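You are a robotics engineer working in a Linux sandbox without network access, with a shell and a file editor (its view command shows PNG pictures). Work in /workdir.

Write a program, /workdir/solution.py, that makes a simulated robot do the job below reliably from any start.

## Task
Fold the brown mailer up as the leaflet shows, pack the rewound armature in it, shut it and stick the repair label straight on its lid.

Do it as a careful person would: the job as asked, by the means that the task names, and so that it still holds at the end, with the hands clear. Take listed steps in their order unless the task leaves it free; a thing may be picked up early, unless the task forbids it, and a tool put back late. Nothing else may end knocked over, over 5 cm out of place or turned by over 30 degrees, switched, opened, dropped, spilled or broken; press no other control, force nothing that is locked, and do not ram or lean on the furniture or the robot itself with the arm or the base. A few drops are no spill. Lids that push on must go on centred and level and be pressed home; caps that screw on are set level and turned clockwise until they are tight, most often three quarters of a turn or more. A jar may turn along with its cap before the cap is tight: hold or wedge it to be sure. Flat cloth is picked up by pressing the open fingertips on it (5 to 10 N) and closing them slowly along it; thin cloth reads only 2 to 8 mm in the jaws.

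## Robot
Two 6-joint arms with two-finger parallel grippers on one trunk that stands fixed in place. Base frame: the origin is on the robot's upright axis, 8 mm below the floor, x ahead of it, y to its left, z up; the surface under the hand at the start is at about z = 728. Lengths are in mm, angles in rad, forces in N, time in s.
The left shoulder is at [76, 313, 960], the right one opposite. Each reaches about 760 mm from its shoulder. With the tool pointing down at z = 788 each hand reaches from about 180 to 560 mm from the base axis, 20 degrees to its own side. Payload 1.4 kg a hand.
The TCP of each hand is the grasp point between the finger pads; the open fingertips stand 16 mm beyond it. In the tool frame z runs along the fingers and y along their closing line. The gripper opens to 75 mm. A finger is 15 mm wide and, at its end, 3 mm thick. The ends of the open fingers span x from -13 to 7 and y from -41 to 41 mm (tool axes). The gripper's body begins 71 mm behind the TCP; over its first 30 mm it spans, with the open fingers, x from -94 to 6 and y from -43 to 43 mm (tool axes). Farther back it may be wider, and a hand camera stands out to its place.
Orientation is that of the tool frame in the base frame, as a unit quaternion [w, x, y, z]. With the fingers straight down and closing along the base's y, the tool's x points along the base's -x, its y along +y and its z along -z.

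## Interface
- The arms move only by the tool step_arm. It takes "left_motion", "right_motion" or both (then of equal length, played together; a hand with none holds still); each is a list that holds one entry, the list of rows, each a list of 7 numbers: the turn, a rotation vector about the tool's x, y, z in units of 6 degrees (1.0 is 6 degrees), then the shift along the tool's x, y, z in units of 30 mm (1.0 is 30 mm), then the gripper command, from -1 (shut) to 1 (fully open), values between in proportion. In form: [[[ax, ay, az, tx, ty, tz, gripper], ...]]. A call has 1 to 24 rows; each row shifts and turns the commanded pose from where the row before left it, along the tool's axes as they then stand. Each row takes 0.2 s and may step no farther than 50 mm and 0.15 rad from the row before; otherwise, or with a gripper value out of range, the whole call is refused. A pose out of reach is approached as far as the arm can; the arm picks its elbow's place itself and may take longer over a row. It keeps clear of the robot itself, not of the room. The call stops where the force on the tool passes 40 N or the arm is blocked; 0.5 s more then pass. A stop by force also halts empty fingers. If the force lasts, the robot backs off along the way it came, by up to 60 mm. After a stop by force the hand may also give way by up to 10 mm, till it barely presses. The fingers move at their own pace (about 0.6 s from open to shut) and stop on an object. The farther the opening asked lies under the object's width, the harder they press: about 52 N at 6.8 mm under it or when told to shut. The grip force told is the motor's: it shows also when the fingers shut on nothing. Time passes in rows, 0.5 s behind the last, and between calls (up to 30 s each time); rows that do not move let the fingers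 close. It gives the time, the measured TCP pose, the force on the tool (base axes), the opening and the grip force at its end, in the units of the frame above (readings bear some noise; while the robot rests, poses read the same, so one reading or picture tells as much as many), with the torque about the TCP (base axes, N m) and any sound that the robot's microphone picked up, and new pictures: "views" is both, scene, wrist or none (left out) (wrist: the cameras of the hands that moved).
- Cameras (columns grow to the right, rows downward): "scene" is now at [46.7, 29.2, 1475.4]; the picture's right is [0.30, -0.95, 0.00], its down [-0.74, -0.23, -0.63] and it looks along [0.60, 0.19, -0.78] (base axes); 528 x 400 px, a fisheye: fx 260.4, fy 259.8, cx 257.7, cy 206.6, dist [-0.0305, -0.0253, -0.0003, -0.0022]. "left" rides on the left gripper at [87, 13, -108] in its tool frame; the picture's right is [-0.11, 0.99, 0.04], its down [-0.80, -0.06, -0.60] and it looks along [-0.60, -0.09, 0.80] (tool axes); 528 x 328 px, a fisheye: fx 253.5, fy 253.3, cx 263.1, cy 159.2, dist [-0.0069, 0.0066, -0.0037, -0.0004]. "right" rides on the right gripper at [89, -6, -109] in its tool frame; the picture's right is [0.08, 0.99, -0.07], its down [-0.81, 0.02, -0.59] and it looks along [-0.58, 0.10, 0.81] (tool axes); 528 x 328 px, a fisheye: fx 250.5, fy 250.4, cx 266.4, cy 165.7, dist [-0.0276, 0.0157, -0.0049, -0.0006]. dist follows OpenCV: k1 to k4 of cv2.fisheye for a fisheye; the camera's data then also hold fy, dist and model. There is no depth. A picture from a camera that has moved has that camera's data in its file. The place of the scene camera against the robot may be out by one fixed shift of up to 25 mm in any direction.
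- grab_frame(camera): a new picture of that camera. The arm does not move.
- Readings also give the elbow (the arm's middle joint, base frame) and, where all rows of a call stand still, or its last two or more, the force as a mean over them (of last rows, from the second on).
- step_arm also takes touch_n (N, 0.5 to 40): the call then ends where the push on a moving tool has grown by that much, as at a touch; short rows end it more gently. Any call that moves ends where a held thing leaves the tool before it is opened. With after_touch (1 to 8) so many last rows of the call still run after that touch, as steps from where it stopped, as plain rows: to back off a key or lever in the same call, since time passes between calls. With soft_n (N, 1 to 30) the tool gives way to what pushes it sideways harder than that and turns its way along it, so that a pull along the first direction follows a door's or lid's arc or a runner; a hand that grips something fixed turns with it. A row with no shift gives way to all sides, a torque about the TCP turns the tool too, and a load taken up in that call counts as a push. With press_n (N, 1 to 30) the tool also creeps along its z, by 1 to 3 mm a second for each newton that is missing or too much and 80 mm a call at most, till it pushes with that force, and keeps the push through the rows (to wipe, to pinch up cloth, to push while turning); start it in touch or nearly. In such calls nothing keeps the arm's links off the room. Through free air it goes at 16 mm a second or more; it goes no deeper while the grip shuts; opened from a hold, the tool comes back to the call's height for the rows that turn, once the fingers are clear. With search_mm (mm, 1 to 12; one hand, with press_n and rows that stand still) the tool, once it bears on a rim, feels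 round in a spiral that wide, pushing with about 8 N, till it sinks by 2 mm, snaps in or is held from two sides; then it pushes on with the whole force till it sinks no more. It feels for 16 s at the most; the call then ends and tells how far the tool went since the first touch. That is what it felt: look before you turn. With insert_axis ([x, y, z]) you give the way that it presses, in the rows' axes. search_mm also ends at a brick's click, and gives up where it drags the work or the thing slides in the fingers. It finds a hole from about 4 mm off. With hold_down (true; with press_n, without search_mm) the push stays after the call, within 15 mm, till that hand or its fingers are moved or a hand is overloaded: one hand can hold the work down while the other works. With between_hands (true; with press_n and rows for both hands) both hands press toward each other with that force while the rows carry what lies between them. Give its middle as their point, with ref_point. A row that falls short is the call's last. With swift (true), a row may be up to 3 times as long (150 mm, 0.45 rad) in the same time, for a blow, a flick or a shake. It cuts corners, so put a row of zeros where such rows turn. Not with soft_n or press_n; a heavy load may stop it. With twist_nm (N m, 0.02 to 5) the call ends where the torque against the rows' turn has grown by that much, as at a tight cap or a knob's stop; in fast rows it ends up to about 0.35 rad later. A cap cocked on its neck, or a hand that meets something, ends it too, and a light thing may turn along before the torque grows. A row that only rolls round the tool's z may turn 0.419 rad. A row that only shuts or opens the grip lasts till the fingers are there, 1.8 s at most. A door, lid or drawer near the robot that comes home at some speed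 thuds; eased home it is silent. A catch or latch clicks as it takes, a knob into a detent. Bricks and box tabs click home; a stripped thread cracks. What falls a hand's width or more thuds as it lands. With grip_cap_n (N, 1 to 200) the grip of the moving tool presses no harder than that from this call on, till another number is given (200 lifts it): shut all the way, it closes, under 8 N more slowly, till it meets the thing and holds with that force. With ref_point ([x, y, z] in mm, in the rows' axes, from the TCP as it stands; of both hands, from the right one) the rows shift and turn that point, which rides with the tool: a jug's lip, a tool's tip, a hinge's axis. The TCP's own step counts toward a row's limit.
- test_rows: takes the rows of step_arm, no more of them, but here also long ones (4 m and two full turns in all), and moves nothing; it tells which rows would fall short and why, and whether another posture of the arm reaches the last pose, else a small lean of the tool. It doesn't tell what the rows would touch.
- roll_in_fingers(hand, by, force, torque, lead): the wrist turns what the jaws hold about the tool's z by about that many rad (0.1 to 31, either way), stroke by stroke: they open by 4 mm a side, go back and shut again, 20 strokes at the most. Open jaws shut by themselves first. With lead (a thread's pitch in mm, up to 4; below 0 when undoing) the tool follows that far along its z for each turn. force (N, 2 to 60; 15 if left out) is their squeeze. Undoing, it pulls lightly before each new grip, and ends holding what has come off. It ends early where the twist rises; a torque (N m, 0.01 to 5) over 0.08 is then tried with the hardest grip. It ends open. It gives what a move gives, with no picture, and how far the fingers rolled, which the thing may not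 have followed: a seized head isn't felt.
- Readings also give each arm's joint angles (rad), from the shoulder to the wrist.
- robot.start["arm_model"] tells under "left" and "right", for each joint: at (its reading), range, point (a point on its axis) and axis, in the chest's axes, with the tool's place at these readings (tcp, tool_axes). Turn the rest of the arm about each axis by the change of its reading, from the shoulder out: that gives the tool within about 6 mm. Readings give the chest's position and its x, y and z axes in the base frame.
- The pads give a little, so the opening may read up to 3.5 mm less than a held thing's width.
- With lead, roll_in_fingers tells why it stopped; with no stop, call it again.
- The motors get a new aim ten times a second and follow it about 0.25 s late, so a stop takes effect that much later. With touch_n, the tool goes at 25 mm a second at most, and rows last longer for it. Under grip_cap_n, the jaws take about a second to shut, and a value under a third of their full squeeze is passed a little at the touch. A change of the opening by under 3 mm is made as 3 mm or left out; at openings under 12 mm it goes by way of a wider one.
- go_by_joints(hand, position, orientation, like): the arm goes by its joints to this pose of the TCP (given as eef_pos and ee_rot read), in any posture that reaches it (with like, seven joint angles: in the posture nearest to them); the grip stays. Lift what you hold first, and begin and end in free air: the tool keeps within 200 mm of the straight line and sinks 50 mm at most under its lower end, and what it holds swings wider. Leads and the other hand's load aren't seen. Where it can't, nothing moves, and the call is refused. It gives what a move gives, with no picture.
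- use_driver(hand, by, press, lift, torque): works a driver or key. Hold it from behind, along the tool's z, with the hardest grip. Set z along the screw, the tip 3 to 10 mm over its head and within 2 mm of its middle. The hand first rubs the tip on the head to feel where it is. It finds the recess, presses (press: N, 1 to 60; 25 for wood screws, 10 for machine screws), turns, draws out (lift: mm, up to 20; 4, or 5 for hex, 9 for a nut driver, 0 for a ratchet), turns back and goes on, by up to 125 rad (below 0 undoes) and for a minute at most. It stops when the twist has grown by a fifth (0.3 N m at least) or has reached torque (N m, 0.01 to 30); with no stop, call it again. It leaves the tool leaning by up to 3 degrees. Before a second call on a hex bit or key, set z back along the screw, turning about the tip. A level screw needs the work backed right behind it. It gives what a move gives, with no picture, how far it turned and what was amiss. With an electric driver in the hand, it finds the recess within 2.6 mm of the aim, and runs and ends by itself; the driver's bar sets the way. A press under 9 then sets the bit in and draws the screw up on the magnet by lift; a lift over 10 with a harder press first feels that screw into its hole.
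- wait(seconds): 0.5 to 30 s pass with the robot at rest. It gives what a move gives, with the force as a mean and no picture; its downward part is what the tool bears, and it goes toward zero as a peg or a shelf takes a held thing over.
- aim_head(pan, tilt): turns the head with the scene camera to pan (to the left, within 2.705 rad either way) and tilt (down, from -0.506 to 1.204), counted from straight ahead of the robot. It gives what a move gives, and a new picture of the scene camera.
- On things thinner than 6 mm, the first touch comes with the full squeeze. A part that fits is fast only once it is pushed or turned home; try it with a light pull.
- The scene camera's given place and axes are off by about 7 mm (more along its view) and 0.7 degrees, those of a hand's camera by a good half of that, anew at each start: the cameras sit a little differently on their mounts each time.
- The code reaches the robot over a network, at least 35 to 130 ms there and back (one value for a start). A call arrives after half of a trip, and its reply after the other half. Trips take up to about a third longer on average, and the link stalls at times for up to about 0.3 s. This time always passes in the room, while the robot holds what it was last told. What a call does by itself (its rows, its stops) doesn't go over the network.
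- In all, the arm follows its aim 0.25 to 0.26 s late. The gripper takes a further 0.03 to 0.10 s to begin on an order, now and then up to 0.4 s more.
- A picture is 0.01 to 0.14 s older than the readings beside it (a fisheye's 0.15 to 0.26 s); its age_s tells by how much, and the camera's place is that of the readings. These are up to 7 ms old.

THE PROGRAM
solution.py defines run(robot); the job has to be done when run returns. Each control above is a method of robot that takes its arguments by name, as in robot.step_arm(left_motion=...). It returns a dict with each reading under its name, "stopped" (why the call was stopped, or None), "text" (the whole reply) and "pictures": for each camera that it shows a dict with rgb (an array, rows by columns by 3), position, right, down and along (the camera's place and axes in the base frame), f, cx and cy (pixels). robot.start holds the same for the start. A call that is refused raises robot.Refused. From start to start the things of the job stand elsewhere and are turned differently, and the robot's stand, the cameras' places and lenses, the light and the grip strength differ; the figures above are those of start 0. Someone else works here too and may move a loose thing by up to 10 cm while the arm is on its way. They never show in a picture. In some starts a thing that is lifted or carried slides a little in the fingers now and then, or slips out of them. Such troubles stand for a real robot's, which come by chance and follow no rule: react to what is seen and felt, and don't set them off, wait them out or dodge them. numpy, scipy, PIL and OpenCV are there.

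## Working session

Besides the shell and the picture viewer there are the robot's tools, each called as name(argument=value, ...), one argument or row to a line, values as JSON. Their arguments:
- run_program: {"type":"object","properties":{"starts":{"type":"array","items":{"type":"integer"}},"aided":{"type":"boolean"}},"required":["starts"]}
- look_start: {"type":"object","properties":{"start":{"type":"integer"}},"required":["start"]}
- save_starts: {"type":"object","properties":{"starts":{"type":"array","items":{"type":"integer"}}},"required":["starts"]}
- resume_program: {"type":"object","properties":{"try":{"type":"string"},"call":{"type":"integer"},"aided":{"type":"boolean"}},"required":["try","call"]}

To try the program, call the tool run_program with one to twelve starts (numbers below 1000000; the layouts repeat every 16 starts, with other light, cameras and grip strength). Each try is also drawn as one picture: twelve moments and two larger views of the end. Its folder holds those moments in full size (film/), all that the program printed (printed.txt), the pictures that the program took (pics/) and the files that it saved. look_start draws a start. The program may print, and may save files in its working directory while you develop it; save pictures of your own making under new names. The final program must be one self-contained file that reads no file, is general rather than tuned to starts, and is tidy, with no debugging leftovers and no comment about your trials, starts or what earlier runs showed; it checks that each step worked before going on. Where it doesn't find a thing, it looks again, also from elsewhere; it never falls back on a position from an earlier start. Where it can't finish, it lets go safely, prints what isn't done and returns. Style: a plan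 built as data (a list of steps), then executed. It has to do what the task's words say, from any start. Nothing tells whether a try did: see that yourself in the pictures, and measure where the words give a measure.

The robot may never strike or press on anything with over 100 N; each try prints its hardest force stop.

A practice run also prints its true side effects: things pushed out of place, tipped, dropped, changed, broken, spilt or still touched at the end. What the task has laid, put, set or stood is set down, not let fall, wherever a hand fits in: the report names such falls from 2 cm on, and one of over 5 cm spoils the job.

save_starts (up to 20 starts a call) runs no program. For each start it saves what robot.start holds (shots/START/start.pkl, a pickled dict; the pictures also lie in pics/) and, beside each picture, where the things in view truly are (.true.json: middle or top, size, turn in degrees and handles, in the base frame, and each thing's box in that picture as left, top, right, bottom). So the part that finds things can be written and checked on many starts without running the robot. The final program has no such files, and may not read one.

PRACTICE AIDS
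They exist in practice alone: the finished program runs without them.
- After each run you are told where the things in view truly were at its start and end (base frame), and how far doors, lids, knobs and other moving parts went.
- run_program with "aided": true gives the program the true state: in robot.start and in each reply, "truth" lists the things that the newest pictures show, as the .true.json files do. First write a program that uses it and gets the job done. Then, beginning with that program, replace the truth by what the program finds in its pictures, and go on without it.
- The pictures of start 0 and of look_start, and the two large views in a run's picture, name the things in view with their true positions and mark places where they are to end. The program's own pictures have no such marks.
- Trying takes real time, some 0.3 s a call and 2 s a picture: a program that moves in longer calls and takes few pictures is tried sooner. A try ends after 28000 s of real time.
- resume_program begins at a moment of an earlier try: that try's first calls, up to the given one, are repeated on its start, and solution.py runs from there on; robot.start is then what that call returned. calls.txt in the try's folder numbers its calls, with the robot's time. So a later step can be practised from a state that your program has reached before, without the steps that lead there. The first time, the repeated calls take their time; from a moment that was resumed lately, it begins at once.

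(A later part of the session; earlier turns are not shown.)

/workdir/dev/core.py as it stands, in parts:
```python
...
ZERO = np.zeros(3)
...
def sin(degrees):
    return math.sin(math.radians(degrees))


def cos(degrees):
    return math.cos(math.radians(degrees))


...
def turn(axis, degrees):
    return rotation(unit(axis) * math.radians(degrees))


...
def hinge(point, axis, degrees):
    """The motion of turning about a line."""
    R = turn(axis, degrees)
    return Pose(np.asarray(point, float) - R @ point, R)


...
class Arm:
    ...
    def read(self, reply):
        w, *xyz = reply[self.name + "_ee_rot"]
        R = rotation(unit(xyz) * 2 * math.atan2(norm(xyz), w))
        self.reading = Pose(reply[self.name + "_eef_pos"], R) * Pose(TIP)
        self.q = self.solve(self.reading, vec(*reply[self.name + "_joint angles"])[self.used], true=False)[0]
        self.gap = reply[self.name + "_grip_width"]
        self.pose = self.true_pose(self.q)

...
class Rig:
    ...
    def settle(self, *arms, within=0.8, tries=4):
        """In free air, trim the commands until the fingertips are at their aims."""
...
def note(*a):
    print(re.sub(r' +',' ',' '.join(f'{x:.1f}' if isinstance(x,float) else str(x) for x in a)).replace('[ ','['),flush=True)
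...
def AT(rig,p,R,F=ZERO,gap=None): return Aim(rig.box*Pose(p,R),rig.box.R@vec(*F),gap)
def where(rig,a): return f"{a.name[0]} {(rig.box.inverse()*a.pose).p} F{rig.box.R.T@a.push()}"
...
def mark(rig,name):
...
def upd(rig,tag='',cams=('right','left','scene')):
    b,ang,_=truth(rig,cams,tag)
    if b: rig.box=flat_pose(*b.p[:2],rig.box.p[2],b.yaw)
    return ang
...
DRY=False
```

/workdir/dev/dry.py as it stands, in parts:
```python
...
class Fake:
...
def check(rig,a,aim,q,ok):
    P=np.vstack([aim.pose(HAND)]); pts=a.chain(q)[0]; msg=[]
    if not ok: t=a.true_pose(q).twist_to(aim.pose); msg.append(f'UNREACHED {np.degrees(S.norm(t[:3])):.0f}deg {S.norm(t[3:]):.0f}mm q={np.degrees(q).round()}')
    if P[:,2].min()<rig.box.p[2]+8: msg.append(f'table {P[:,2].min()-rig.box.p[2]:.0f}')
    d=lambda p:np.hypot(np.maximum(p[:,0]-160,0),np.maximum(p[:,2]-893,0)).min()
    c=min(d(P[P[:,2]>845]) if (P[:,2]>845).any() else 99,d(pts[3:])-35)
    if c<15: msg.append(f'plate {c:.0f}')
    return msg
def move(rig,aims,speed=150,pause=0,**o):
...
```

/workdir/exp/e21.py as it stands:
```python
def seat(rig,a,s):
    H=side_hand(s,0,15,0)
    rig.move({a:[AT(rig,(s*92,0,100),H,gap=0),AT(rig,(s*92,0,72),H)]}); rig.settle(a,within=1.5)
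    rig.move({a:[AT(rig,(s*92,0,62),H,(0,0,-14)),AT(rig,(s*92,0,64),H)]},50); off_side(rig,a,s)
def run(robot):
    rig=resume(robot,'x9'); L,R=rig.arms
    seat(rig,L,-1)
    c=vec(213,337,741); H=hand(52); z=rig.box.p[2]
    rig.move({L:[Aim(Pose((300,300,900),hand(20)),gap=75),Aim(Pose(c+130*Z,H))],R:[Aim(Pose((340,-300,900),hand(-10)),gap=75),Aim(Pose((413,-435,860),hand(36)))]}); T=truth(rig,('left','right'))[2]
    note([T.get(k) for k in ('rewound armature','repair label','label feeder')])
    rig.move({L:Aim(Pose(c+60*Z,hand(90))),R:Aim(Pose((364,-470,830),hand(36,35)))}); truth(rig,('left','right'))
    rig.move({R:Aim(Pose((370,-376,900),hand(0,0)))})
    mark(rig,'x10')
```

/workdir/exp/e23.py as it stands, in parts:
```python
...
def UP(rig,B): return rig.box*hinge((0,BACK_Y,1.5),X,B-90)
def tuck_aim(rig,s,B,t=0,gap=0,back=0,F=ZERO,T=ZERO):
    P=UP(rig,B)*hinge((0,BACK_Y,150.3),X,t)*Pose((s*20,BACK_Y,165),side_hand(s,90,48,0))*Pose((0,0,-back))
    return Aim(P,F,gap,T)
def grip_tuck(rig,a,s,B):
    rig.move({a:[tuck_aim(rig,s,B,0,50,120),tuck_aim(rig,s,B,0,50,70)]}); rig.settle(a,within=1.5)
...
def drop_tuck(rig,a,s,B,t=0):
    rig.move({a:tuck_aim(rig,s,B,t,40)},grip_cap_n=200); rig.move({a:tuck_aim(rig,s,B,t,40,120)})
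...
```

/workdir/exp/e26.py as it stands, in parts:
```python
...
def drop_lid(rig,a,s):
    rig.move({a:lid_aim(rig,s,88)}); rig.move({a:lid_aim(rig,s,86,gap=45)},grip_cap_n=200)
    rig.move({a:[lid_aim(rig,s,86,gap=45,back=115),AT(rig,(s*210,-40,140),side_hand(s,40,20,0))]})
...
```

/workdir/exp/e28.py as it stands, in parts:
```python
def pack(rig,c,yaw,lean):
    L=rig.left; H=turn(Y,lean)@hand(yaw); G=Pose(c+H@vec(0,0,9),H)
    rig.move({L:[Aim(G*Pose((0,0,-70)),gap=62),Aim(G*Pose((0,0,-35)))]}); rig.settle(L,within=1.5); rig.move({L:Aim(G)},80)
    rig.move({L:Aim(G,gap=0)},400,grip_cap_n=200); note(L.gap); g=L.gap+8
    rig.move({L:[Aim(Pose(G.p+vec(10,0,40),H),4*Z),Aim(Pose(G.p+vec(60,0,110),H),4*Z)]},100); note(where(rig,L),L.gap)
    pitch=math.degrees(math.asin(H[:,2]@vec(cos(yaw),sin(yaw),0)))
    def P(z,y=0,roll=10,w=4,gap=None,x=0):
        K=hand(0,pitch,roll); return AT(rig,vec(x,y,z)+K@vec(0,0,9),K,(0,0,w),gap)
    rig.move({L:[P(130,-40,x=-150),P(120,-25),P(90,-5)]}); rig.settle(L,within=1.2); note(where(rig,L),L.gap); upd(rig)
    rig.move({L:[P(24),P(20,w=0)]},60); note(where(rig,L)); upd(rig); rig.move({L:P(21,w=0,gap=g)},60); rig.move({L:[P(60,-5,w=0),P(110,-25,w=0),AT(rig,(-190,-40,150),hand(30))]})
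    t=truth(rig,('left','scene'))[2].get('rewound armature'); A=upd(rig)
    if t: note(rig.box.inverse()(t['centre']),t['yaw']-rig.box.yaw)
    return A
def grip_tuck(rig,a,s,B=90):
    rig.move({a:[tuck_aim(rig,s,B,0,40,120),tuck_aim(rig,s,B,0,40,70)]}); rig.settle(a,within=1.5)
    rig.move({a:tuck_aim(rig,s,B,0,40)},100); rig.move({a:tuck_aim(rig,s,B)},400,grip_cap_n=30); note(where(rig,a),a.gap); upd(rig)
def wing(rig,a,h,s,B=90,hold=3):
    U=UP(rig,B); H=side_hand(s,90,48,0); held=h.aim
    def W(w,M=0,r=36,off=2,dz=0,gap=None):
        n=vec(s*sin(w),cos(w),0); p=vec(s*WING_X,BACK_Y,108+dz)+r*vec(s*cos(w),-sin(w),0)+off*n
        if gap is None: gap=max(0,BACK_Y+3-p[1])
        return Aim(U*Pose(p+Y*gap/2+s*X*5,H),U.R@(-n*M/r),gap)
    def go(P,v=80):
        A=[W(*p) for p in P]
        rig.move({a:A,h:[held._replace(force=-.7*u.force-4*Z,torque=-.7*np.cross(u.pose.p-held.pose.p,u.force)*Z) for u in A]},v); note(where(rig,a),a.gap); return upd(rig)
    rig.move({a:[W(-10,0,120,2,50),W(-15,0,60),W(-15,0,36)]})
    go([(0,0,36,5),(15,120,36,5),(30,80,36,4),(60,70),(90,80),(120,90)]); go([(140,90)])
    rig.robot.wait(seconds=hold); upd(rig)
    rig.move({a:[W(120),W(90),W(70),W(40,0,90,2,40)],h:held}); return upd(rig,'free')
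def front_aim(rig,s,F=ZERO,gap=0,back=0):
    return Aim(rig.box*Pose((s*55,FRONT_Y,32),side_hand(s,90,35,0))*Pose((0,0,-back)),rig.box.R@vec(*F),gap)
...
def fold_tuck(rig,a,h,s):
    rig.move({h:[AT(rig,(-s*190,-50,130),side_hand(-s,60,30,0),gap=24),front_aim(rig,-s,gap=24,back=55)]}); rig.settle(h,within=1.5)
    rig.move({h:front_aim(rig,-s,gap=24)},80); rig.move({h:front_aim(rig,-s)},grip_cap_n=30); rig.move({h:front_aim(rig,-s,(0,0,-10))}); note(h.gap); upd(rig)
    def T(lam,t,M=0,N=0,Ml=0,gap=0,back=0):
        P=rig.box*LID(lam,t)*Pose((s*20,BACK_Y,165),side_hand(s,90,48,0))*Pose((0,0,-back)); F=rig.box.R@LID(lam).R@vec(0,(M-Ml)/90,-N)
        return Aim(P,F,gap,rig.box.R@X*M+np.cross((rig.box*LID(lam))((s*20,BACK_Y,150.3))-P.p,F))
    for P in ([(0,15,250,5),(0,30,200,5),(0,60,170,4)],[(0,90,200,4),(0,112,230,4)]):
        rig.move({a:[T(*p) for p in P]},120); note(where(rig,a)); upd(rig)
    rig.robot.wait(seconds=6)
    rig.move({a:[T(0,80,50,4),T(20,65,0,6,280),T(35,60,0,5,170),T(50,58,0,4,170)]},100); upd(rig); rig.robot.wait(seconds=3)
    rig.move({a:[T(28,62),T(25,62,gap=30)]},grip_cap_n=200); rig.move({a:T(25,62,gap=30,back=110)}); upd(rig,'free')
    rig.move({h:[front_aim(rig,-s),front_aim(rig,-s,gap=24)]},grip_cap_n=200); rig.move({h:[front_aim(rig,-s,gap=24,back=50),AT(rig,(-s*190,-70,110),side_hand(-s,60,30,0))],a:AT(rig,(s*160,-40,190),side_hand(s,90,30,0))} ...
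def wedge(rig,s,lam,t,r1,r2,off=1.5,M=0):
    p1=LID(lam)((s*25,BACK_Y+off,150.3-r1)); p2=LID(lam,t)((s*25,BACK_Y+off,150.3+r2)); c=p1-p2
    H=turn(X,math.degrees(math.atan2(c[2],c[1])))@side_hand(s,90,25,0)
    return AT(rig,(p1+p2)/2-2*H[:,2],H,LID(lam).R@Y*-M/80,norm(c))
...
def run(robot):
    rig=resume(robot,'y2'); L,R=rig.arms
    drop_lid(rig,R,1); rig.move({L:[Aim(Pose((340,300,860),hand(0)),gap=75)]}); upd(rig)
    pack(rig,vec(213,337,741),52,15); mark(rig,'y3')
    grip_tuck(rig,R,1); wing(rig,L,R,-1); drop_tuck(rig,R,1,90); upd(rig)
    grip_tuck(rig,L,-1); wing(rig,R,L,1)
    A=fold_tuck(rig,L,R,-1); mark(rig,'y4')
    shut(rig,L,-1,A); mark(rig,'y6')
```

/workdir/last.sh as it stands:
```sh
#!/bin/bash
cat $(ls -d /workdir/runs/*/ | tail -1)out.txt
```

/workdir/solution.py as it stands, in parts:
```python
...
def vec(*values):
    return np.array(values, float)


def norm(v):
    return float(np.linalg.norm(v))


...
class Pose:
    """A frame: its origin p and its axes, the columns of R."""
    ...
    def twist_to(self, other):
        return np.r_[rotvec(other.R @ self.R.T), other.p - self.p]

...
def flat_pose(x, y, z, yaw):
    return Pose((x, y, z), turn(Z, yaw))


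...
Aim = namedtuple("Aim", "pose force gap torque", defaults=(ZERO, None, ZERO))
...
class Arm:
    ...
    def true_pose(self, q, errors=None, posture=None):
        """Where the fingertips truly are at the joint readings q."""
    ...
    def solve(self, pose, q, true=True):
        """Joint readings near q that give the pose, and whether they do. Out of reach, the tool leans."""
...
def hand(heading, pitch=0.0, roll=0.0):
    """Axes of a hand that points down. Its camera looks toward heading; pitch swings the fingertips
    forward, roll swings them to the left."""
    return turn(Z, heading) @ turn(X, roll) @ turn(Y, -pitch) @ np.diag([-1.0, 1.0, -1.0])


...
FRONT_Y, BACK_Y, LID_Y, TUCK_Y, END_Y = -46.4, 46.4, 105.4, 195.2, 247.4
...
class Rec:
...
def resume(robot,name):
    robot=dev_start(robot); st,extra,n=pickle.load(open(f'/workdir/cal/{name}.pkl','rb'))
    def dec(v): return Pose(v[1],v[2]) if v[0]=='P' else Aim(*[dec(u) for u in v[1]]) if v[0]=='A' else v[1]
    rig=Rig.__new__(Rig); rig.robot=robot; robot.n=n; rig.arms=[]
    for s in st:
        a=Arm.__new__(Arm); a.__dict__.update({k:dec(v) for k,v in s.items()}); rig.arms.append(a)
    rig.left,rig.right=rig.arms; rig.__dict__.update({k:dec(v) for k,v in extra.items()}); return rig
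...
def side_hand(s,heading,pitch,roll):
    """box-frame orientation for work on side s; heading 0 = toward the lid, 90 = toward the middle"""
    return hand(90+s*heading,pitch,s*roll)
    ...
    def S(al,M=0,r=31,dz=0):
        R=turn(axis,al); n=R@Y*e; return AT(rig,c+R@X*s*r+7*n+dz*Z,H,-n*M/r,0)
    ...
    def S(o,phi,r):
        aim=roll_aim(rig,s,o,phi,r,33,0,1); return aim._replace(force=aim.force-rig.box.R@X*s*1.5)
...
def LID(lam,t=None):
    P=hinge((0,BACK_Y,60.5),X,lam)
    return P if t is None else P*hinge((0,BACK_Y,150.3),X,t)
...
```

```bash
cd /workdir && cat > tmp/r.py <<'EOF'
import sys; sys.path.insert(0,'/workdir/dev'); sys.path.insert(0,'/workdir')
import dry; from solution import *
import solution as S
rig=S.resume(dry.Fake(),'y2'); L,R=rig.arms
print(np.degrees(L.low).round(),np.degrees(L.high).round())
for bx,by,yaw in ((375,0,-90),(395,0,-90),(385,60,-90),(385,-60,-90),(385,0,-80),(385,0,-100)):
  rig.box=flat_pose(bx,by,rig.box.p[2],yaw)
  for p in (48,60,70,80):
    q=vec(0,.5,1.5,1,1.57,0); out=[]
    for lam,t in ((0,0),(0,30),(0,60),(0,90),(0,112),(20,65),(50,58)):
        P=rig.box*LID(lam,t)*Pose((-20,BACK_Y,165),side_hand(-1,90,p,0))
        q,ok=L.solve(P,q); tw=L.true_pose(q).twist_to(P); m=dry.check(rig,L,Aim(P),q,True)
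        out.append(f"{np.degrees(norm(tw[:3])):.0f}"+''.join(x[0]+x.split()[1] for x in m))
    print(bx,by,yaw,p,' '.join(out),np.degrees(q).round())
EOF
python3 tmp/r.py
```

```text
[-148.  -88.    2.  -88.    2. -118.] [173. 118. 175.  88. 178. 118.]
375 0 -90 48 0 0 0 12 28 10p10 33p-8 [ 55.  37. 161. -86.  99. -98.]
375 0 -90 60 0 0 0 11 23 10 29p4 [  34.   38.  161.  -86.   54. -116.]
375 0 -90 70 0 0 0 8 17 9 24 [  28.   41.  158.  -86.   40. -116.]
375 0 -90 80 0 0 0 5 12 7 20 [  23.   46.  153.  -86.   27. -116.]
395 0 -90 48 0 0 0 10 27 9 32p-9 [  49.   38.  159.  -86.   90. -101.]
395 0 -90 60 0 0 0 9 21 9 28 [  31.   41.  157.  -86.   51. -116.]
395 0 -90 70 0 0 0 7 16 8 22 [  26.   44.  154.  -86.   37. -116.]
395 0 -90 80 0 0 0 4 10 5 17 [  22.   48.  149.  -86.   25. -116.]
385 60 -90 48 0 0 0 13 29 12 36p5 [  25.   34.  168.  -86.   54. -116.]
385 60 -90 60 0 0 0 11 23 11 29p9 [  18.   38.  165.  -86.   38. -116.]
385 60 -90 70 0 0 0 7 17 8 25 [  13.   43.  160.  -86.   25. -116.]
385 60 -90 80 0 0 0 4 12 5 21 [   9.   48.  154.  -86.   12. -116.]
385 -60 -90 48 0 0 0 7 24 6p6 27p-32 [ 61.  45. 147. -86. 106. -98.]
385 -60 -90 60 0 0 0 8 20 7 26p1 [  47.   43.  151.  -86.   71. -110.]
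385 -60 -90 70 0 0 0 6 15 7 21 [  39.   45.  149.  -86.   51. -116.]
385 -60 -90 80 0 0 0 4 9 5 16 [  34.   48.  145.  -86.   37. -116.]
385 0 -80 48 0 0 0 11p14 27p11 9p2 29p-29 [ 64.  43. 152. -86. 123. -92.]
385 0 -80 60 0 0 0 12 24 11p14 30p-10 [  51.   37.  160.  -86.   89. -104.]
385 0 -80 70 0 0 0 10 19 11 26p5 [  36.   39.  159.  -86.   58. -116.]
385 0 -80 80 0 0 0 8 14 9 21 [  30.   42.  157.  -86.   43. -116.]
385 0 -100 48 0 0 0 10 25 9 32p13 [  30.   40.  159.  -86.   50. -116.]
385 0 -100 60 0 0 0 7 19 7 25 [  24.   44.  155.  -86.   33. -116.]
385 0 -100 70 0 0 0 5 13 5 20 [  20.   48.  150.  -86.   21. -116.]
385 0 -100 80 0 0 0 2 7 3 15 [  17.   53.  143.  -86.   10. -116.]
```

```bash
cd /workdir && python3 - <<'EOF'
s=open('exp/e28.py').read()
s=s.replace("def grip_tuck(","""def tuck_aim(rig,s,B,t=0,gap=0,back=0,F=ZERO,T=ZERO):
    P=UP(rig,B)*hinge((0,BACK_Y,150.3),X,t)*Pose((s*25,BACK_Y,166),side_hand(s,90,60,0))*Pose((0,0,-back))
    return Aim(P,F,gap,T)
def grip_tuck(""")
s=s.replace("Pose((s*20,BACK_Y,165),side_hand(s,90,48,0))","Pose((s*25,BACK_Y,166),side_hand(s,90,60,0))")
s=s.replace("([(0,15,250,5),(0,30,200,5),(0,60,170,4)],[(0,90,200,4),(0,112,230,4)])","([(-2,15,250,2),(-4,30,200,2),(-8,60,170,2)],[(-15,93,200,2,-200)])")
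s=s.replace("[T(0,80,50,4),T(20,65,0,6,280),T(35,60,0,5,170),T(50,58,0,4,170)]","[T(0,65,50,2),T(20,50,0,2,280),T(35,42,0,2,170)]")
s=s.replace("[T(28,62),T(25,62,gap=30)]","[T(16,50),T(14,50,gap=30)]").replace("T(25,62,gap=30,back=110)","T(14,50,gap=30,back=90)")
a=s.index("def wedge"); b=s.index("def run")
s=s[:a]+'''def wedge(rig,s,lam,t,r2,lean,off=1.5,Mt=0,Ml=0):
    p2=LID(lam,t)((s*25,BACK_Y+off,150.3+r2)); c=vec(0,cos(lean),sin(lean)); n=LID(lam).R@Y
    gap=(LID(lam)((0,BACK_Y+off,100))-p2)@n/(c@n); gap=float(np.clip(gap,30,70)) if lam+t>90+lean else 60.
    H=turn(X,lean)@side_hand(s,90,25,0); m=LID(lam,t).R@Y; d=LID(lam,t).R@Z
    F=-m*Mt/r2+d*(Ml-Mt/r2*(r2+89.8*cos(t)))/(89.8*sin(t))
    return AT(rig,p2+c*gap/2-2*H[:,2],H,F,gap)
def shut(rig,a,s,A):
    l0,t0=(14,50) if DRY else (A['lid'],A['tuck'])
    rig.move({a:[AT(rig,(s*60,0,210),side_hand(s,90,25,0),gap=60),wedge(rig,s,l0,t0,34,-10,15)]}); rig.settle(a,within=1.5)
    for P in ([(l0,t0,34,-10),(25,62,34,-10,1.5,50,120),(40,72,34,-5,1.5,80,150)],[(46,90,34,5,1.5,150,150)],[(48,105,33,14,1.5,180,150),(50,118,32,20,1.5,200,150)],[(63,118,32,30,1.5,200,170)]):
        rig.move({a:[wedge(rig,s,*p) for p in P]},60); note(where(rig,a),a.gap); upd(rig)
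    mark(rig,'y5')
    H=side_hand(s,90,25,0)
    D=lambda lam,N,r=32,off=4:AT(rig,LID(lam)((s*25,BACK_Y+off,150.3-r))-Y*28,H,(0,0,-N),56)
    rig.move({a:[D(66,3),D(80,5)]},60); note(where(rig,a)); upd(rig)
    rig.move({a:[D(90,8)]},60); note(where(rig,a)); upd(rig)
    rig.robot.wait(seconds=8)
    E=lambda z,N,gap=0:AT(rig,(s*25,-35,z),H,(0,0,-N),gap)
    rig.move({a:[E(100,0,56),E(100,0)]},60); upd(rig,'free')
    rig.move({a:[E(70,0),E(63,10)]},60); note(where(rig,a)); upd(rig)
    rig.move({a:[E(66,0),E(130,0)]},60); upd(rig,'free'); rig.robot.wait(seconds=10); upd(rig)
'''+s[b:]
open('exp/e28.py','w').write(s)
EOF
./build.sh exp/e9.py exp/e15.py exp/e16.py exp/e18.py exp/e19.py exp/e21.py exp/e23.py exp/e26.py exp/e27.py exp/e28.py && python3 dev/dry.py
```

```text
pack 895 left 1/2 (1, ['plate 7']) 
pack 895 left 1/1 (0, ['plate 0']) 
pack 896 left 1/1 (0, ['plate 0']) 
pack 897 left 1/2 (0, ['plate 11']) 
fold_tuck 937 left 1/1 (0, ['UNREACHED 2deg 0mm q=[ 26.  39. 146. -86.  56. -85.]']) 
fold_tuck 939 left 2/3 (1, ['UNREACHED 1deg 0mm q=[ 31.  32. 156. -86.  61. -79.]']) (2, ['UNREACHED 8deg 1mm q=[ 34.  32. 160. -86.  64. -85.]'])
```

resume_program(
  try="060_start7",
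  call=308,
  aided=true,
)

```text
start 7: the program ran to its end; ended at 363 s after 24 calls; force stops 0; side effects: the hand isn't clear of post armature; picture: runs/061_start7/film.png
truly, at the start (base frame, mm): brown mailer middle [335.0, 4.0, 724.0], turned -75.0 degrees; rewound armature middle [213.0, 337.0, 741.0], turned 52.0 degrees; brown mailer inside top [339.0, 5.0, 726.0], turned -75.0 degrees; repair label middle [413.0, -435.0, 798.0], turned -54.0 degrees; brown mailer left back ear middle [378.0, 134.0, 724.0], turned to 0.0 degrees (shut 90.0, open 0.0); brown mailer left outer wall middle [302.0, 128.0, 724.0], turned to -0.0 degrees (shut 90.0, open 0.0); brown mailer left wall top middle [294.0, 160.0, 724.0], turned to -0.0 degrees (shut 90.0, open 0.0); brown mailer left lid wing middle [453.0, 147.0, 724.0], turned to 0.0 degrees (shut 90.0, open 0.0); brown mailer left inner wall middle [286.0, 191.0, 724.0], turned to -0.0 degrees (shut 90.0, open 0.0); brown mailer back wall middle [408.0, 24.0, 724.0], turned to -0.0 degrees (shut 90.0, open 0.0); brown mailer right inner wall middle [383.0, -182.0, 724.0], turned to -0.0 degrees (shut 90.0, open 0.0); brown mailer left front ear middle [234.0, 97.0, 724.0], turned to -0.0 degrees (shut 90.0, open 0.0); brown mailer right wall top middle [375.0, -151.0, 724.0], turned to -0.0 degrees (shut 90.0, open 0.0); brown mailer lid middle [480.0, 42.0, 724.0], turned to -0.0 degrees (shut 90.0, open 0.0); brown mailer right outer wall middle [367.0, -119.0, 724.0], turned to -0.0 degrees (shut 90.0, open 0.0); brown mailer right front ear middle [292.0, -126.0, 724.0], turned to -0.0 degrees (shut 90.0, open 0.0)
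truly, at the end (base frame, mm): brown mailer middle [397.0, 12.0, 724.0], turned -89.0 degrees; rewound armature middle [399.0, 9.0, 744.0], turned -87.0 degrees; brown mailer inside top [401.0, 12.0, 726.0], turned -89.0 degrees; repair label middle [413.0, -435.0, 798.0], turned -54.0 degrees; brown mailer front wall middle [350.0, 11.0, 754.0], turned to 89.2 degrees (shut 90.0, open 0.0); brown mailer back wall middle [443.0, 12.0, 754.0], turned to 89.8 degrees (shut 90.0, open 0.0); brown mailer lid middle [444.0, 12.0, 828.0], turned to -0.7 degrees (shut 90.0, open 0.0); brown mailer left wall top middle [395.0, 107.0, 783.0], turned to 94.0 degrees (shut 90.0, open 0.0); brown mailer left inner wall middle [395.0, 103.0, 754.0], turned to 85.3 degrees (shut 90.0, open 0.0); brown mailer right wall top middle [399.0, -84.0, 783.0], turned to 94.6 degrees (shut 90.0, open 0.0); brown mailer right inner wall middle [398.0, -80.0, 754.0], turned to 84.7 degrees (shut 90.0, open 0.0); brown mailer left front ear middle [368.0, 106.0, 753.0], turned to 89.4 degrees (shut 90.0, open 0.0); brown mailer left outer wall middle [395.0, 110.0, 754.0], turned to 89.5 degrees (shut 90.0, open 0.0); brown mailer right outer wall middle [399.0, -87.0, 754.0], turned to 89.5 degrees (shut 90.0, open 0.0); brown mailer left lid wing middle [442.0, 121.0, 828.0], turned to -0.0 degrees (shut 90.0, open 0.0); brown mailer tuck flap middle [446.0, 12.0, 899.0], turned to -1.3 degrees (shut 90.0, open 0.0)
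truly, parts that move: brown mailer left back ear turns from 90 (shut) to 0 (open) degrees: 0 at the start, 0 to 90 on the way, 89.4 at the end; brown mailer left outer wall turns from 90 (shut) to 0 (open) degrees: -0 at the start, -0 to 90.4 on the way, 89.5 at the end; brown mailer left wall top turns from 90 (shut) to 0 (open) degrees: -0 at the start, -0.2 to 98.8 on the way, 94 at the end; brown mailer left lid wing turns from 90 (shut) to 0 (open) degrees: 0 at the start, 0 to 1.4 on the way, -0 at the end; brown mailer left inner wall turns from 90 (shut) to 0 (open) degrees: -0 at the start, -0.3 to 105.3 on the way, 85.3 at the end; brown mailer back wall turns from 90 (shut) to 0 (open) degrees: -0 at the start, -0 to 90.3 on the way, 89.8 at the end; brown mailer right inner wall turns from 90 (shut) to 0 (open) degrees: -0 at the start, -0 to 106.2 on the way, 84.7 at the end; brown mailer left front ear turns from 90 (shut) to 0 (open) degrees: -0 at the start, -0 to 97 on the way, 89.4 at the end
```

```bash
cd /workdir && ./last.sh
```

```text
#315 F=89 Lfe=89 Li=85 Lo=89 Lt=94 Rbe=89 Rfe=89 Ri=84 Ro=89 Rt=94 box=(401, 13, 724, -87, 0)
35.7
l [-329.6 -116.7 120.8] F[0.1 0.7 4.4] 35.7
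l [-1.5 -2.7 81.5] F[-0.1 -0.1 2.9] 35.7
#326 B=90
l [-0.3 0.3 14.6] F[-1.2 0.8 -2.1]
#330 box=(399, 13, 725, -88, 0)
STOPPED None ['left hand out of reach, approached as far as the arm can: row 2 (row 2: the arm would meet the other arm; short by 4.0 mm and 0.0 rad)']
CRASH Trouble('an arm was stopped on its way') [('run', 966), ('pack', 902), ('move', 280)]
```

```bash
cd /workdir && python3 - <<'EOF'
s=open('exp/e28.py').read()
s=s.replace("def pack(","""def park(rig,*arms): rig.move({a:Aim(Pose((330,a.side*310,890),hand(-a.side*10)),gap=60) for a in arms})
def pack(""")
s=s.replace("rig.move({L:[Aim(Pose((340,300,860),hand(0)),gap=75)]}); upd(rig)","park(rig,L,R); upd(rig)")
open('exp/e28.py','w').write(s)
EOF
./build.sh exp/e9.py exp/e15.py exp/e16.py exp/e18.py exp/e19.py exp/e21.py exp/e23.py exp/e26.py exp/e27.py exp/e28.py && grep -c park solution.py
```

```text
2
```

resume_program(
  try="060_start7",
  call=308,
  aided=true,
)

```text
start 7: the program ran to its end; ended at 497 s after 166 calls; force stops 0; side effects: post box lid is still touched; post box left roll is still touched; post box flap is still touched; picture: runs/062_start7/film.png
truly, at the start (base frame, mm): brown mailer middle [335.0, 4.0, 724.0], turned -75.0 degrees; rewound armature middle [213.0, 337.0, 741.0], turned 52.0 degrees; brown mailer inside top [339.0, 5.0, 726.0], turned -75.0 degrees; repair label middle [413.0, -435.0, 798.0], turned -54.0 degrees; brown mailer left back ear middle [378.0, 134.0, 724.0], turned to 0.0 degrees (shut 90.0, open 0.0); brown mailer left outer wall middle [302.0, 128.0, 724.0], turned to -0.0 degrees (shut 90.0, open 0.0); brown mailer left wall top middle [294.0, 160.0, 724.0], turned to -0.0 degrees (shut 90.0, open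 0.0); brown mailer left lid wing middle [453.0, 147.0, 724.0], turned to 0.0 degrees (shut 90.0, open 0.0); brown mailer left inner wall middle [286.0, 191.0, 724.0], turned to -0.0 degrees (shut 90.0, open 0.0); brown mailer back wall middle [408.0, 24.0, 724.0], turned to -0.0 degrees (shut 90.0, open 0.0); brown mailer right inner wall middle [383.0, -182.0, 724.0], turned to -0.0 degrees (shut 90.0, open 0.0); brown mailer left front ear middle [234.0, 97.0, 724.0], turned to -0.0 degrees (shut 90.0, open 0.0); brown mailer right wall top middle [375.0, -151.0, 724.0], turned to -0.0 degrees (shut 90.0, open 0.0); brown mailer lid middle [480.0, 42.0, 724.0], turned to -0.0 degrees (shut 90.0, open 0.0); brown mailer right outer wall middle [367.0, -119.0, 724.0], turned to -0.0 degrees (shut 90.0, open 0.0); brown mailer right front ear middle [292.0, -126.0, 724.0], turned to -0.0 degrees (shut 90.0, open 0.0)
truly, at the end (base frame, mm): brown mailer middle [230.0, -36.0, 740.0], turned -69.0 degrees; rewound armature middle [202.0, -49.0, 752.0], turned -69.0 degrees; brown mailer inside top [233.0, -35.0, 743.0], turned -69.0 degrees; brown mailer lid middle [263.0, -28.0, 855.0], turned to -14.7 degrees (shut 90.0, open 0.0); brown mailer left lid wing middle [211.0, 46.0, 858.0], turned to 86.3 degrees (shut 90.0, open 0.0); brown mailer tuck flap middle [242.0, -39.0, 908.0], turned to 72.8 degrees (shut 90.0, open 0.0); brown mailer right lid wing middle [275.0, -120.0, 851.0], turned to 83.0 degrees (shut 90.0, open 0.0); brown mailer back wall middle [266.0, -24.0, 781.0], turned to 87.8 degrees (shut 90.0, open 0.0); brown mailer left wall top middle [182.0, 45.0, 801.0], turned to 93.9 degrees (shut 90.0, open 0.0); brown mailer right wall top middle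 [251.0, -133.0, 793.0], turned to 94.3 degrees (shut 90.0, open 0.0); brown mailer left back ear middle [214.0, 58.0, 779.0], turned to 89.4 degrees (shut 90.0, open 0.0); brown mailer left inner wall middle [190.0, 45.0, 773.0], turned to 85.3 degrees (shut 90.0, open 0.0); brown mailer left outer wall middle [188.0, 52.0, 773.0], turned to 89.5 degrees (shut 90.0, open 0.0); brown mailer right outer wall middle [259.0, -132.0, 765.0], turned to 89.5 degrees (shut 90.0, open 0.0); brown mailer right inner wall middle [256.0, -125.0, 765.0], turned to 85.0 degrees (shut 90.0, open 0.0); brown mailer left front ear middle [166.0, 40.0, 764.0], turned to 89.4 degrees (shut 90.0, open 0.0)
truly, parts that move: brown mailer left back ear turns from 90 (shut) to 0 (open) degrees: 0 at the start, 0 to 89.4 on the way, 89.4 at the end; brown mailer left outer wall turns from 90 (shut) to 0 (open) degrees: -0 at the start, -0 to 89.6 on the way, 89.5 at the end; brown mailer left wall top turns from 90 (shut) to 0 (open) degrees: -0 at the start, -0 to 94 on the way, 93.9 at the end; brown mailer left lid wing turns from 90 (shut) to 0 (open) degrees: 0 at the start, 0 to 151 on the way, 86.3 at the end; brown mailer left inner wall turns from 90 (shut) to 0 (open) degrees: -0 at the start, -0 to 85.3 on the way, 85.3 at the end; brown mailer back wall turns from 90 (shut) to 0 (open) degrees: -0 at the start, -0 to 91.3 on the way, 87.8 at the end; brown mailer right inner wall turns from 90 (shut) to 0 (open) degrees: -0 at the start, -0 to 85 on the way, 85 at the end; brown mailer left front ear turns from 90 (shut) to 0 (open) degrees: -0 at the start, -0 to 89.4 on the way, 89.4 at the end
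```

```bash
cd /workdir && ./last.sh
```

```text
#315 F=89 Li=85 Lo=89 Lt=94 Ri=84 Ro=89 Rt=94 box=(401, 13, 724, -87, 0)
35.7
l [-330.7 -115.6 120.2] F[0.2 0.5 4.4] 35.7
l [-2.3 -3.6 80.5] F[0.2 0.1 2.5] 35.7
#328 B=90
l [0.8 -0.9 13.9] F[-1.2 0.9 -2.2]
#332 Lfe=89 box=(399, 13, 725, -88, 1)
#336 box=(395, 12, 724, -89, 0)
#339 
[4.1 2.9 21. ] 2.0
MARK y3 339
r [25.7 45.5 161. ] F[0.5 -0.3 0.1] 2.3
#349 
l [-74.6 37.5 110.6] F[2.3 0.6 -0.9] 35.0
#354 Lw=125
l [-66.6 44.4 110.5] F[2.4 1.3 -1.1] 27.7
#358 Lw=150
#362 
#366 free Lw=86
#371 
l [-26.8 45.3 163. ] F[1.3 0.5 -0.8] 2.3
#379 Lbe=89
r [71.6 34.7 109.4] F[-1.3 0.7 0. ] 35.7
#384 Rw=125 box=(393, 12, 724, -90, 0)
r [63. 44.1 109.7] F[-1.3 1. -0.1] 27.7
#388 Rw=148
#392 
#396 free Rw=85
2.7
#407 
l [-28.4 46.5 156.7] F[2.9 4.4 -3.2]
#411 B=87 lid=-2 tuck=55
unreached left [447.8 37.9 873.5] [25.3 39.1 146.4 -85.7 54. -85.5] 1.5 0.1
l [-28.7 55.4 149.9] F[2.7 6.7 -3.1]
#415 B=85 lid=-5 tuck=85
#420 B=90 Rw=83 box=(383, 22, 725, -84, 1) lid=5 tuck=68
#426 free box=(386, 21, 724, -86, 0) lid=1 tuck=49
#431 
MARK y4 431
l [-25. -9.4 124.1] F[0.6 -0.2 -3.9] 47.5
#436 lid=26 tuck=88
l [-23.2 4.8 111.2] F[-0. 0.2 -2.2] 49.0
#440 box=(374, 18, 724, -86, 0) lid=6 tuck=116
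l [-24.9 10.4 104.7] F[-1.5 -0. 0.4] 48.3
#444 lid=17 tuck=121
l [-24.8 8.6 99.6] F[0.1 1.5 -2.8] 48.3
#448 lid=22 tuck=127
MARK y5 448
l [-27.1 -20.1 82. ] F[2.9 -1.5 -9.6]
#452 box=(345, 7, 724, -76, 0) lid=5 tuck=78
l [-25.2 -8.7 77.6] F[3.7 -4. -12.7]
#456 box=(332, -5, 724, -71, 0) lid=11
STOPPED stopped in row 4 (left hand): the held thing left the tool; the commanded pose is now the measured one []
#462 free box=(278, -21, 724, -70, 0) lid=-1 tuck=74
l [-19. 3.9 86.1] F[7.2 -4.5 -24.9]
#466 box=(271, -32, 724, -69, 0) lid=7
#470 free B=87 box=(230, -36, 740, -69, 15) lid=-14
#474 tuck=72
MARK y6 474
```

```bash
cd /workdir
python3 - <<'EOF'
s=open('exp/e28.py').read()
a=s.index("    go([(0,0,36,5)"); b=s.index("def front_aim")
s=s[:a]+'''    go([(0,0,36,5),(15,120,36,5),(30,80,36,4),(60,70),(90,80),(120,100),(150,140)])
    rig.move({a:[W(120),W(90),W(70),W(40,0,90,2,40)],h:held}); return upd(rig,'free')
'''+s[b:]
a=s.index("    rig.move({h:[AT(rig,(-s*190,-50,130)"); b=s.index("    def T(lam")
s=s[:a]+"    park(rig,h)\n"+s[b:]
a=s.index("    for P in ([(-2,15"); b=s.index("def wedge")
s=s[:a]+'''    for P in ([(0,0,0,4),(0,15,280,4),(0,30,230,4),(-3,60,200,4)],[(-8,88,230,4,-60)]):
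        rig.move({a:[T(*p) for p in P]},120); note(where(rig,a)); upd(rig)
    rig.robot.wait(seconds=5)
    rig.move({a:[T(0,65,80,7),T(20,52,0,8,300),T(38,42,0,6,200)]},100); note(where(rig,a)); upd(rig); rig.robot.wait(seconds=3)
    rig.move({a:[T(18,48,0,2),T(16,48,gap=30)]},grip_cap_n=200); rig.move({a:T(16,48,gap=30,back=90)}); upd(rig,'free')
    rig.move({a:AT(rig,(s*130,-20,215),side_hand(s,90,30,0))}); return upd(rig)
'''+s[b:]
s=s.replace("rig=resume(robot,'y2'); L,R=rig.arms\n    drop_lid(rig,R,1); park(rig,L,R); upd(rig)\n    pack(rig,vec(213,337,741),52,15); mark(rig,'y3')\n","rig=resume(robot,'y3'); L,R=rig.arms\n")
s=s.replace("    mark(rig,'y5')\n","    mark(rig,'y5')\n    if _ALL.get('lid',60)<55: return\n")
open('exp/e28.py','w').write(s)
EOF
tail -8 exp/e28.py; ./build.sh exp/e9.py exp/e15.py exp/e16.py exp/e18.py exp/e19.py exp/e21.py exp/e23.py exp/e26.py exp/e27.py exp/e28.py && python3 dev/dry.py
```

```text
    rig.move({a:[E(70,0),E(63,10)]},60); note(where(rig,a)); upd(rig)
    rig.move({a:[E(66,0),E(130,0)]},60); upd(rig,'free'); rig.robot.wait(seconds=10); upd(rig)
def run(robot):
    rig=resume(robot,'y3'); L,R=rig.arms
    grip_tuck(rig,R,1); wing(rig,L,R,-1); drop_tuck(rig,R,1,90); upd(rig)
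    grip_tuck(rig,L,-1); wing(rig,R,L,1)
    A=fold_tuck(rig,L,R,-1); mark(rig,'y4')
    shut(rig,L,-1,A); mark(rig,'y6')
fold_tuck 936 left 1/1 (0, ['UNREACHED 3deg 0mm q=[ 26.  38. 149. -86.  55. -87.]']) 
fold_tuck 938 left 2/3 (1, ['UNREACHED 2deg 0mm q=[ 30.  32. 157. -86.  59. -81.]']) (2, ['UNREACHED 10deg 1mm q=[ 33.  32. 161. -86.  61. -89.]'])
```

resume_program(
  try="062_start7",
  call=339,
  aided=true,
)

```text
start 7: the program ran to its end; ended at 476 s after 110 calls; force stops 0; side effects: none; picture: runs/063_start7/film.png
truly, at the start (base frame, mm): brown mailer middle [335.0, 4.0, 724.0], turned -75.0 degrees; rewound armature middle [213.0, 337.0, 741.0], turned 52.0 degrees; brown mailer inside top [339.0, 5.0, 726.0], turned -75.0 degrees; repair label middle [413.0, -435.0, 798.0], turned -54.0 degrees; brown mailer left back ear middle [378.0, 134.0, 724.0], turned to 0.0 degrees (shut 90.0, open 0.0); brown mailer left outer wall middle [302.0, 128.0, 724.0], turned to -0.0 degrees (shut 90.0, open 0.0); brown mailer left wall top middle [294.0, 160.0, 724.0], turned to -0.0 degrees (shut 90.0, open 0.0); brown mailer left lid wing middle [453.0, 147.0, 724.0], turned to 0.0 degrees (shut 90.0, open 0.0); brown mailer left inner wall middle [286.0, 191.0, 724.0], turned to -0.0 degrees (shut 90.0, open 0.0); brown mailer back wall middle [408.0, 24.0, 724.0], turned to -0.0 degrees (shut 90.0, open 0.0); brown mailer right inner wall middle [383.0, -182.0, 724.0], turned to -0.0 degrees (shut 90.0, open 0.0); brown mailer left front ear middle [234.0, 97.0, 724.0], turned to -0.0 degrees (shut 90.0, open 0.0); brown mailer right wall top middle [375.0, -151.0, 724.0], turned to -0.0 degrees (shut 90.0, open 0.0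); brown mailer lid middle [480.0, 42.0, 724.0], turned to -0.0 degrees (shut 90.0, open 0.0); brown mailer right outer wall middle [367.0, -119.0, 724.0], turned to -0.0 degrees (shut 90.0, open 0.0); brown mailer right front ear middle [292.0, -126.0, 724.0], turned to -0.0 degrees (shut 90.0, open 0.0)
truly, at the end (base frame, mm): brown mailer middle [488.0, -33.0, 724.0], turned -134.0 degrees; repair label middle [413.0, -435.0, 798.0], turned -54.0 degrees; brown mailer tuck flap middle [450.0, 4.0, 837.0], turned to 35.5 degrees (shut 90.0, open 0.0); brown mailer lid middle [494.0, -39.0, 810.0], turned to 52.4 degrees (shut 90.0, open 0.0); brown mailer left lid wing middle [546.0, 32.0, 793.0], turned to 89.1 degrees (shut 90.0, open 0.0); brown mailer left wall top middle [554.0, 35.0, 783.0], turned to 93.9 degrees (shut 90.0, open 0.0); brown mailer front wall middle [455.0, 0.0, 754.0], turned to 90.5 degrees (shut 90.0, open 0.0); brown mailer left inner wall middle [551.0, 33.0, 754.0], turned to 85.3 degrees (shut 90.0, open 0.0); brown mailer left outer wall middle [556.0, 38.0, 754.0], turned to 89.6 degrees (shut 90.0, open 0.0); brown mailer back wall middle [520.0, -65.0, 754.0], turned to 91.2 degrees (shut 90.0, open 0.0); brown mailer right lid wing middle [424.0, -93.0, 793.0], turned to 88.5 degrees (shut 90.0, open 0.0); brown mailer right wall top middle [421.0, -101.0, 783.0], turned to 94.5 degrees (shut 90.0, open 0.0); brown mailer right outer wall middle [419.0, -103.0, 754.0], turned to 89.6 degrees (shut 90.0, open 0.0); label feeder middle [454.0, -406.0, 760.0], turned -54.0 degrees; leaflet middle [710.0, -109.0, 856.0], turned -99.0 degrees
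truly, parts that move: brown mailer left back ear turns from 90 (shut) to 0 (open) degrees: 0 at the start, 0 to 89.4 on the way, 89.4 at the end; brown mailer left outer wall turns from 90 (shut) to 0 (open) degrees: -0 at the start, -0 to 89.6 on the way, 89.6 at the end; brown mailer left wall top turns from 90 (shut) to 0 (open) degrees: -0 at the start, -0 to 94 on the way, 93.9 at the end; brown mailer left lid wing turns from 90 (shut) to 0 (open) degrees: 0 at the start, 0 to 172 on the way, 89.1 at the end; brown mailer left inner wall turns from 90 (shut) to 0 (open) degrees: -0 at the start, -0 to 85.3 on the way, 85.3 at the end; brown mailer back wall turns from 90 (shut) to 0 (open) degrees: -0 at the start, -0 to 91.3 on the way, 91.2 at the end; brown mailer right inner wall turns from 90 (shut) to 0 (open) degrees: -0 at the start, -0 to 84.8 on the way, 84.7 at the end; brown mailer left front ear turns from 90 (shut) to 0 (open) degrees: -0 at the start, -0 to 89.4 on the way, 89.4 at the end
```

```bash
cd /workdir && ./last.sh
```

```text
r [25.2 46.2 161.8] F[0.3 -0.3 0.1] 2.3
#349 B=90 Lfe=89 Li=85 Lo=89 Lt=94 Ri=84 Ro=89 Rt=94 box=(396, 12, 724, -89, 0)
l [-62.1 50.5 111.7] F[2.4 2. -0.7] 23.2
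#354 F=89 Lw=172
#358 free Lw=89
#363 
l [-26.5 46. 162.9] F[0.7 0. -0.5] 2.3
#373 Lbe=89
r [57.3 50. 111.6] F[-0.8 1.5 0.5] 23.2
#378 Rw=172
#382 free Rw=88 box=(394, 12, 725, -90, 0)
l [-29.5 38.2 155.6] F[2.8 4.5 -4.2]
#387 box=(397, 13, 724, -90, 0) lid=2 tuck=54
unreached left [440.4 38. 875.2] [25.2 38.3 147.7 -85.7 52.9 -87.6] 2.9 0.2
l [-28.4 42.9 150.5] F[2.9 5.7 -4.5]
#391 B=88 box=(400, 14, 725, -92, 1) lid=0 tuck=79
l [-28.6 -16.5 136.7] F[-1.7 -0. -6.2]
#396 B=91 Rfe=89 lid=29 tuck=42
#402 free lid=14 tuck=44
#406 
MARK y4 406
l [-27.2 -18.4 119.9] F[0.1 1.1 -3. ] 46.7
#412 lid=42 tuck=62
l [-29.8 -8. 105.3] F[0.5 1.9 -2.4] 46.7
#416 box=(414, 11, 724, -101, 0) lid=53 tuck=65
l [-31.3 8.1 104.1] F[0.2 1.8 -1.5] 34.2
#420 box=(450, -4, 724, -116, 0) lid=57 tuck=62
l [-32.6 12.8 104.9] F[0.8 2.3 -3. ] 37.2
#424 box=(486, -31, 724, -134, 0) tuck=60
MARK y5 424
l [-27.2 -42.3 68.3] F[0.1 -0.7 -3.7]
#428 lid=84 tuck=44
l [-27.3 -42.3 65.2] F[0.3 0.1 -8.8]
#432 tuck=40
unreached left [476.1 13.3 799.4] [29.7 68.9 34.4 83.1 63.6 -106.3] 1.4 0.2
#437 free box=(488, -33, 724, -134, 0) lid=64 tuck=43
unreached left [480.2 9.3 793. ] [29.9 69.6 34.4 81.3 63.6 -105.8] 2.3 0.3
l [-28.1 -41.8 65.4] F[0.6 1.2 -11.9]
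#441 lid=86 tuck=33
unreached left [480.2 9.3 810.4] [29.9 67.6 34.4 82.5 63.6 -105.6] 3.1 0.3
#445 free lid=52 tuck=35
#449 
MARK y6 449
```

```bash
cd /workdir
python3 - <<'EOF'
s=open('exp/e28.py').read()
a=s.index("    for P in ([(l0,t0,34,-10)"); b=s.index("        rig.move({a:[wedge(")
s=s[:a]+"    for P in ([(l0,t0,34,-12),(18,65,34,-12,1.5,90,60),(18,85,34,-12,1.5,180,40)],[(16,105,34,-14,1.5,230,20),(15,122,34,-14,1.5,260,0)],[(35,122,34,6,1.5,200,100)],[(50,122,34,21,1.5,170,150)],[(63,122,34,30,1.5,170,170)]):\n"+s[b:]
s=s.replace("""    grip_tuck(rig,R,1); wing(rig,L,R,-1); drop_tuck(rig,R,1,90); upd(rig)
    grip_tuck(rig,L,-1); wing(rig,R,L,1)
    A=fold_tuck(rig,L,R,-1); mark(rig,'y4')
""","    A=upd(rig)\n").replace("resume(robot,'y3')","resume(robot,'y4')")
s=s.replace("    return AT(rig,p2+c*gap/2-2*H[:,2],H,F,gap)","    if lam>25: F=F*(0,0,1)\n    return AT(rig,p2+c*gap/2-2*H[:,2],H,F,gap)")
s=s.replace("s*25,BACK_Y+off","s*5,BACK_Y+off").replace("(s*25,-35,z)","(s*5,-35,z)").replace("if _ALL.get('lid',60)<55: return","if _ALL.get('tuck',110)<100: return")
open('exp/e28.py','w').write(s)
EOF
./build.sh exp/e9.py exp/e15.py exp/e16.py exp/e18.py exp/e19.py exp/e21.py exp/e23.py exp/e26.py exp/e27.py exp/e28.py && python3 dev/dry.py
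```

```text
(no output)
```

resume_program(
  try="063_start7",
  call=406,
  aided=true,
)

```text
start 7: the program ran to its end; ended at 478 s after 50 calls; force stops 0; side effects: none; picture: runs/064_start7/film.png
truly, at the start (base frame, mm): brown mailer middle [335.0, 4.0, 724.0], turned -75.0 degrees; rewound armature middle [213.0, 337.0, 741.0], turned 52.0 degrees; brown mailer inside top [339.0, 5.0, 726.0], turned -75.0 degrees; repair label middle [413.0, -435.0, 798.0], turned -54.0 degrees; brown mailer left back ear middle [378.0, 134.0, 724.0], turned to 0.0 degrees (shut 90.0, open 0.0); brown mailer left outer wall middle [302.0, 128.0, 724.0], turned to -0.0 degrees (shut 90.0, open 0.0); brown mailer left wall top middle [294.0, 160.0, 724.0], turned to -0.0 degrees (shut 90.0, open 0.0); brown mailer left lid wing middle [453.0, 147.0, 724.0], turned to 0.0 degrees (shut 90.0, open 0.0); brown mailer left inner wall middle [286.0, 191.0, 724.0], turned to -0.0 degrees (shut 90.0, open 0.0); brown mailer back wall middle [408.0, 24.0, 724.0], turned to -0.0 degrees (shut 90.0, open 0.0); brown mailer right inner wall middle [383.0, -182.0, 724.0], turned to -0.0 degrees (shut 90.0, open 0.0); brown mailer left front ear middle [234.0, 97.0, 724.0], turned to -0.0 degrees (shut 90.0, open 0.0); brown mailer right wall top middle [375.0, -151.0, 724.0], turned to -0.0 degrees (shut 90.0, open 0.0); brown mailer lid middle [480.0, 42.0, 724.0], turned to -0.0 degrees (shut 90.0, open 0.0); brown mailer right outer wall middle [367.0, -119.0, 724.0], turned to -0.0 degrees (shut 90.0, open 0.0); brown mailer right front ear middle [292.0, -126.0, 724.0], turned to -0.0 degrees (shut 90.0, open 0.0)
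truly, at the end (base frame, mm): brown mailer middle [399.0, 16.0, 724.0], turned -93.0 degrees; rewound armature middle [401.0, 12.0, 744.0], turned -92.0 degrees; repair label middle [413.0, -435.0, 798.0], turned -54.0 degrees; brown mailer tuck flap middle [349.0, 18.0, 828.0], turned to 58.8 degrees (shut 90.0, open 0.0); brown mailer lid middle [408.0, 15.0, 811.0], turned to 51.6 degrees (shut 90.0, open 0.0); brown mailer left lid wing middle [401.0, 103.0, 794.0], turned to 89.2 degrees (shut 90.0, open 0.0); brown mailer front wall middle [353.0, 18.0, 754.0], turned to 90.8 degrees (shut 90.0, open 0.0); brown mailer left wall top middle [404.0, 111.0, 783.0], turned to 93.9 degrees (shut 90.0, open 0.0); brown mailer right lid wing middle [391.0, -72.0, 794.0], turned to 88.5 degrees (shut 90.0, open 0.0); brown mailer back wall middle [445.0, 13.0, 754.0], turned to 91.2 degrees (shut 90.0, open 0.0); brown mailer left inner wall middle [404.0, 107.0, 754.0], turned to 85.4 degrees (shut 90.0, open 0.0); brown mailer right wall top middle [394.0, -79.0, 783.0], turned to 94.5 degrees (shut 90.0, open 0.0); brown mailer left outer wall middle [404.0, 114.0, 754.0], turned to 89.6 degrees (shut 90.0, open 0.0); brown mailer right outer wall middle [394.0, -83.0, 754.0], turned to 89.6 degrees (shut 90.0, open 0.0); label feeder middle [454.0, -406.0, 760.0], turned -54.0 degrees; leaflet middle [710.0, -109.0, 856.0], turned -99.0 degrees
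truly, parts that move: brown mailer left back ear turns from 90 (shut) to 0 (open) degrees: 0 at the start, 0 to 89.4 on the way, 89.4 at the end; brown mailer left outer wall turns from 90 (shut) to 0 (open) degrees: -0 at the start, -0 to 89.6 on the way, 89.6 at the end; brown mailer left wall top turns from 90 (shut) to 0 (open) degrees: -0 at the start, -0 to 94 on the way, 93.9 at the end; brown mailer left lid wing turns from 90 (shut) to 0 (open) degrees: 0 at the start, 0 to 172 on the way, 89.2 at the end; brown mailer left inner wall turns from 90 (shut) to 0 (open) degrees: -0 at the start, -0 to 85.4 on the way, 85.4 at the end; brown mailer back wall turns from 90 (shut) to 0 (open) degrees: -0 at the start, -0 to 91.3 on the way, 91.2 at the end; brown mailer right inner wall turns from 90 (shut) to 0 (open) degrees: -0 at the start, -0 to 84.7 on the way, 84.7 at the end; brown mailer left front ear turns from 90 (shut) to 0 (open) degrees: -0 at the start, -0 to 89.4 on the way, 89.4 at the end
```

```bash
cd /workdir && ./last.sh
```

```text
#409 B=91 F=89 Li=85 Lo=89 Lt=94 Lw=89 Ro=89 Rt=94 Rw=88 box=(399, 15, 724, -93, 0) lid=14 tuck=44
l [-9.2 12.5 138.6] F[0.9 2.1 -6.3] 41.0
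#415 Lbe=89 Ri=84 lid=22 tuck=73
l [-9.5 19.4 124.5] F[1.3 4.1 -7.8] 36.5
#419 B=89 lid=24 tuck=118
l [-8.9 0.3 103.8] F[-0.6 -0.4 -2.7] 35.7
#423 B=91 lid=30 tuck=129
l [-8.9 -9.4 93.2] F[-0.3 -0.8 -2.3] 36.1
#427 Lfe=89 lid=42
l [-8.3 -14.7 82.1] F[1.8 2.3 -6.9] 36.1
#431 lid=53
MARK y5 431
l [-7.9 -31.7 71. ] F[0.5 -1.6 -4. ]
#435 lid=77 tuck=73
l [-8.2 -32.2 65.1] F[1.3 -1. -9.3]
#439 lid=83 tuck=61
#444 free lid=63 tuck=69
l [-7.8 -36.6 66.3] F[1.6 0.5 -13.7]
#448 F=91 lid=85 tuck=48
#452 free lid=51 tuck=58
#456 
MARK y6 456
```

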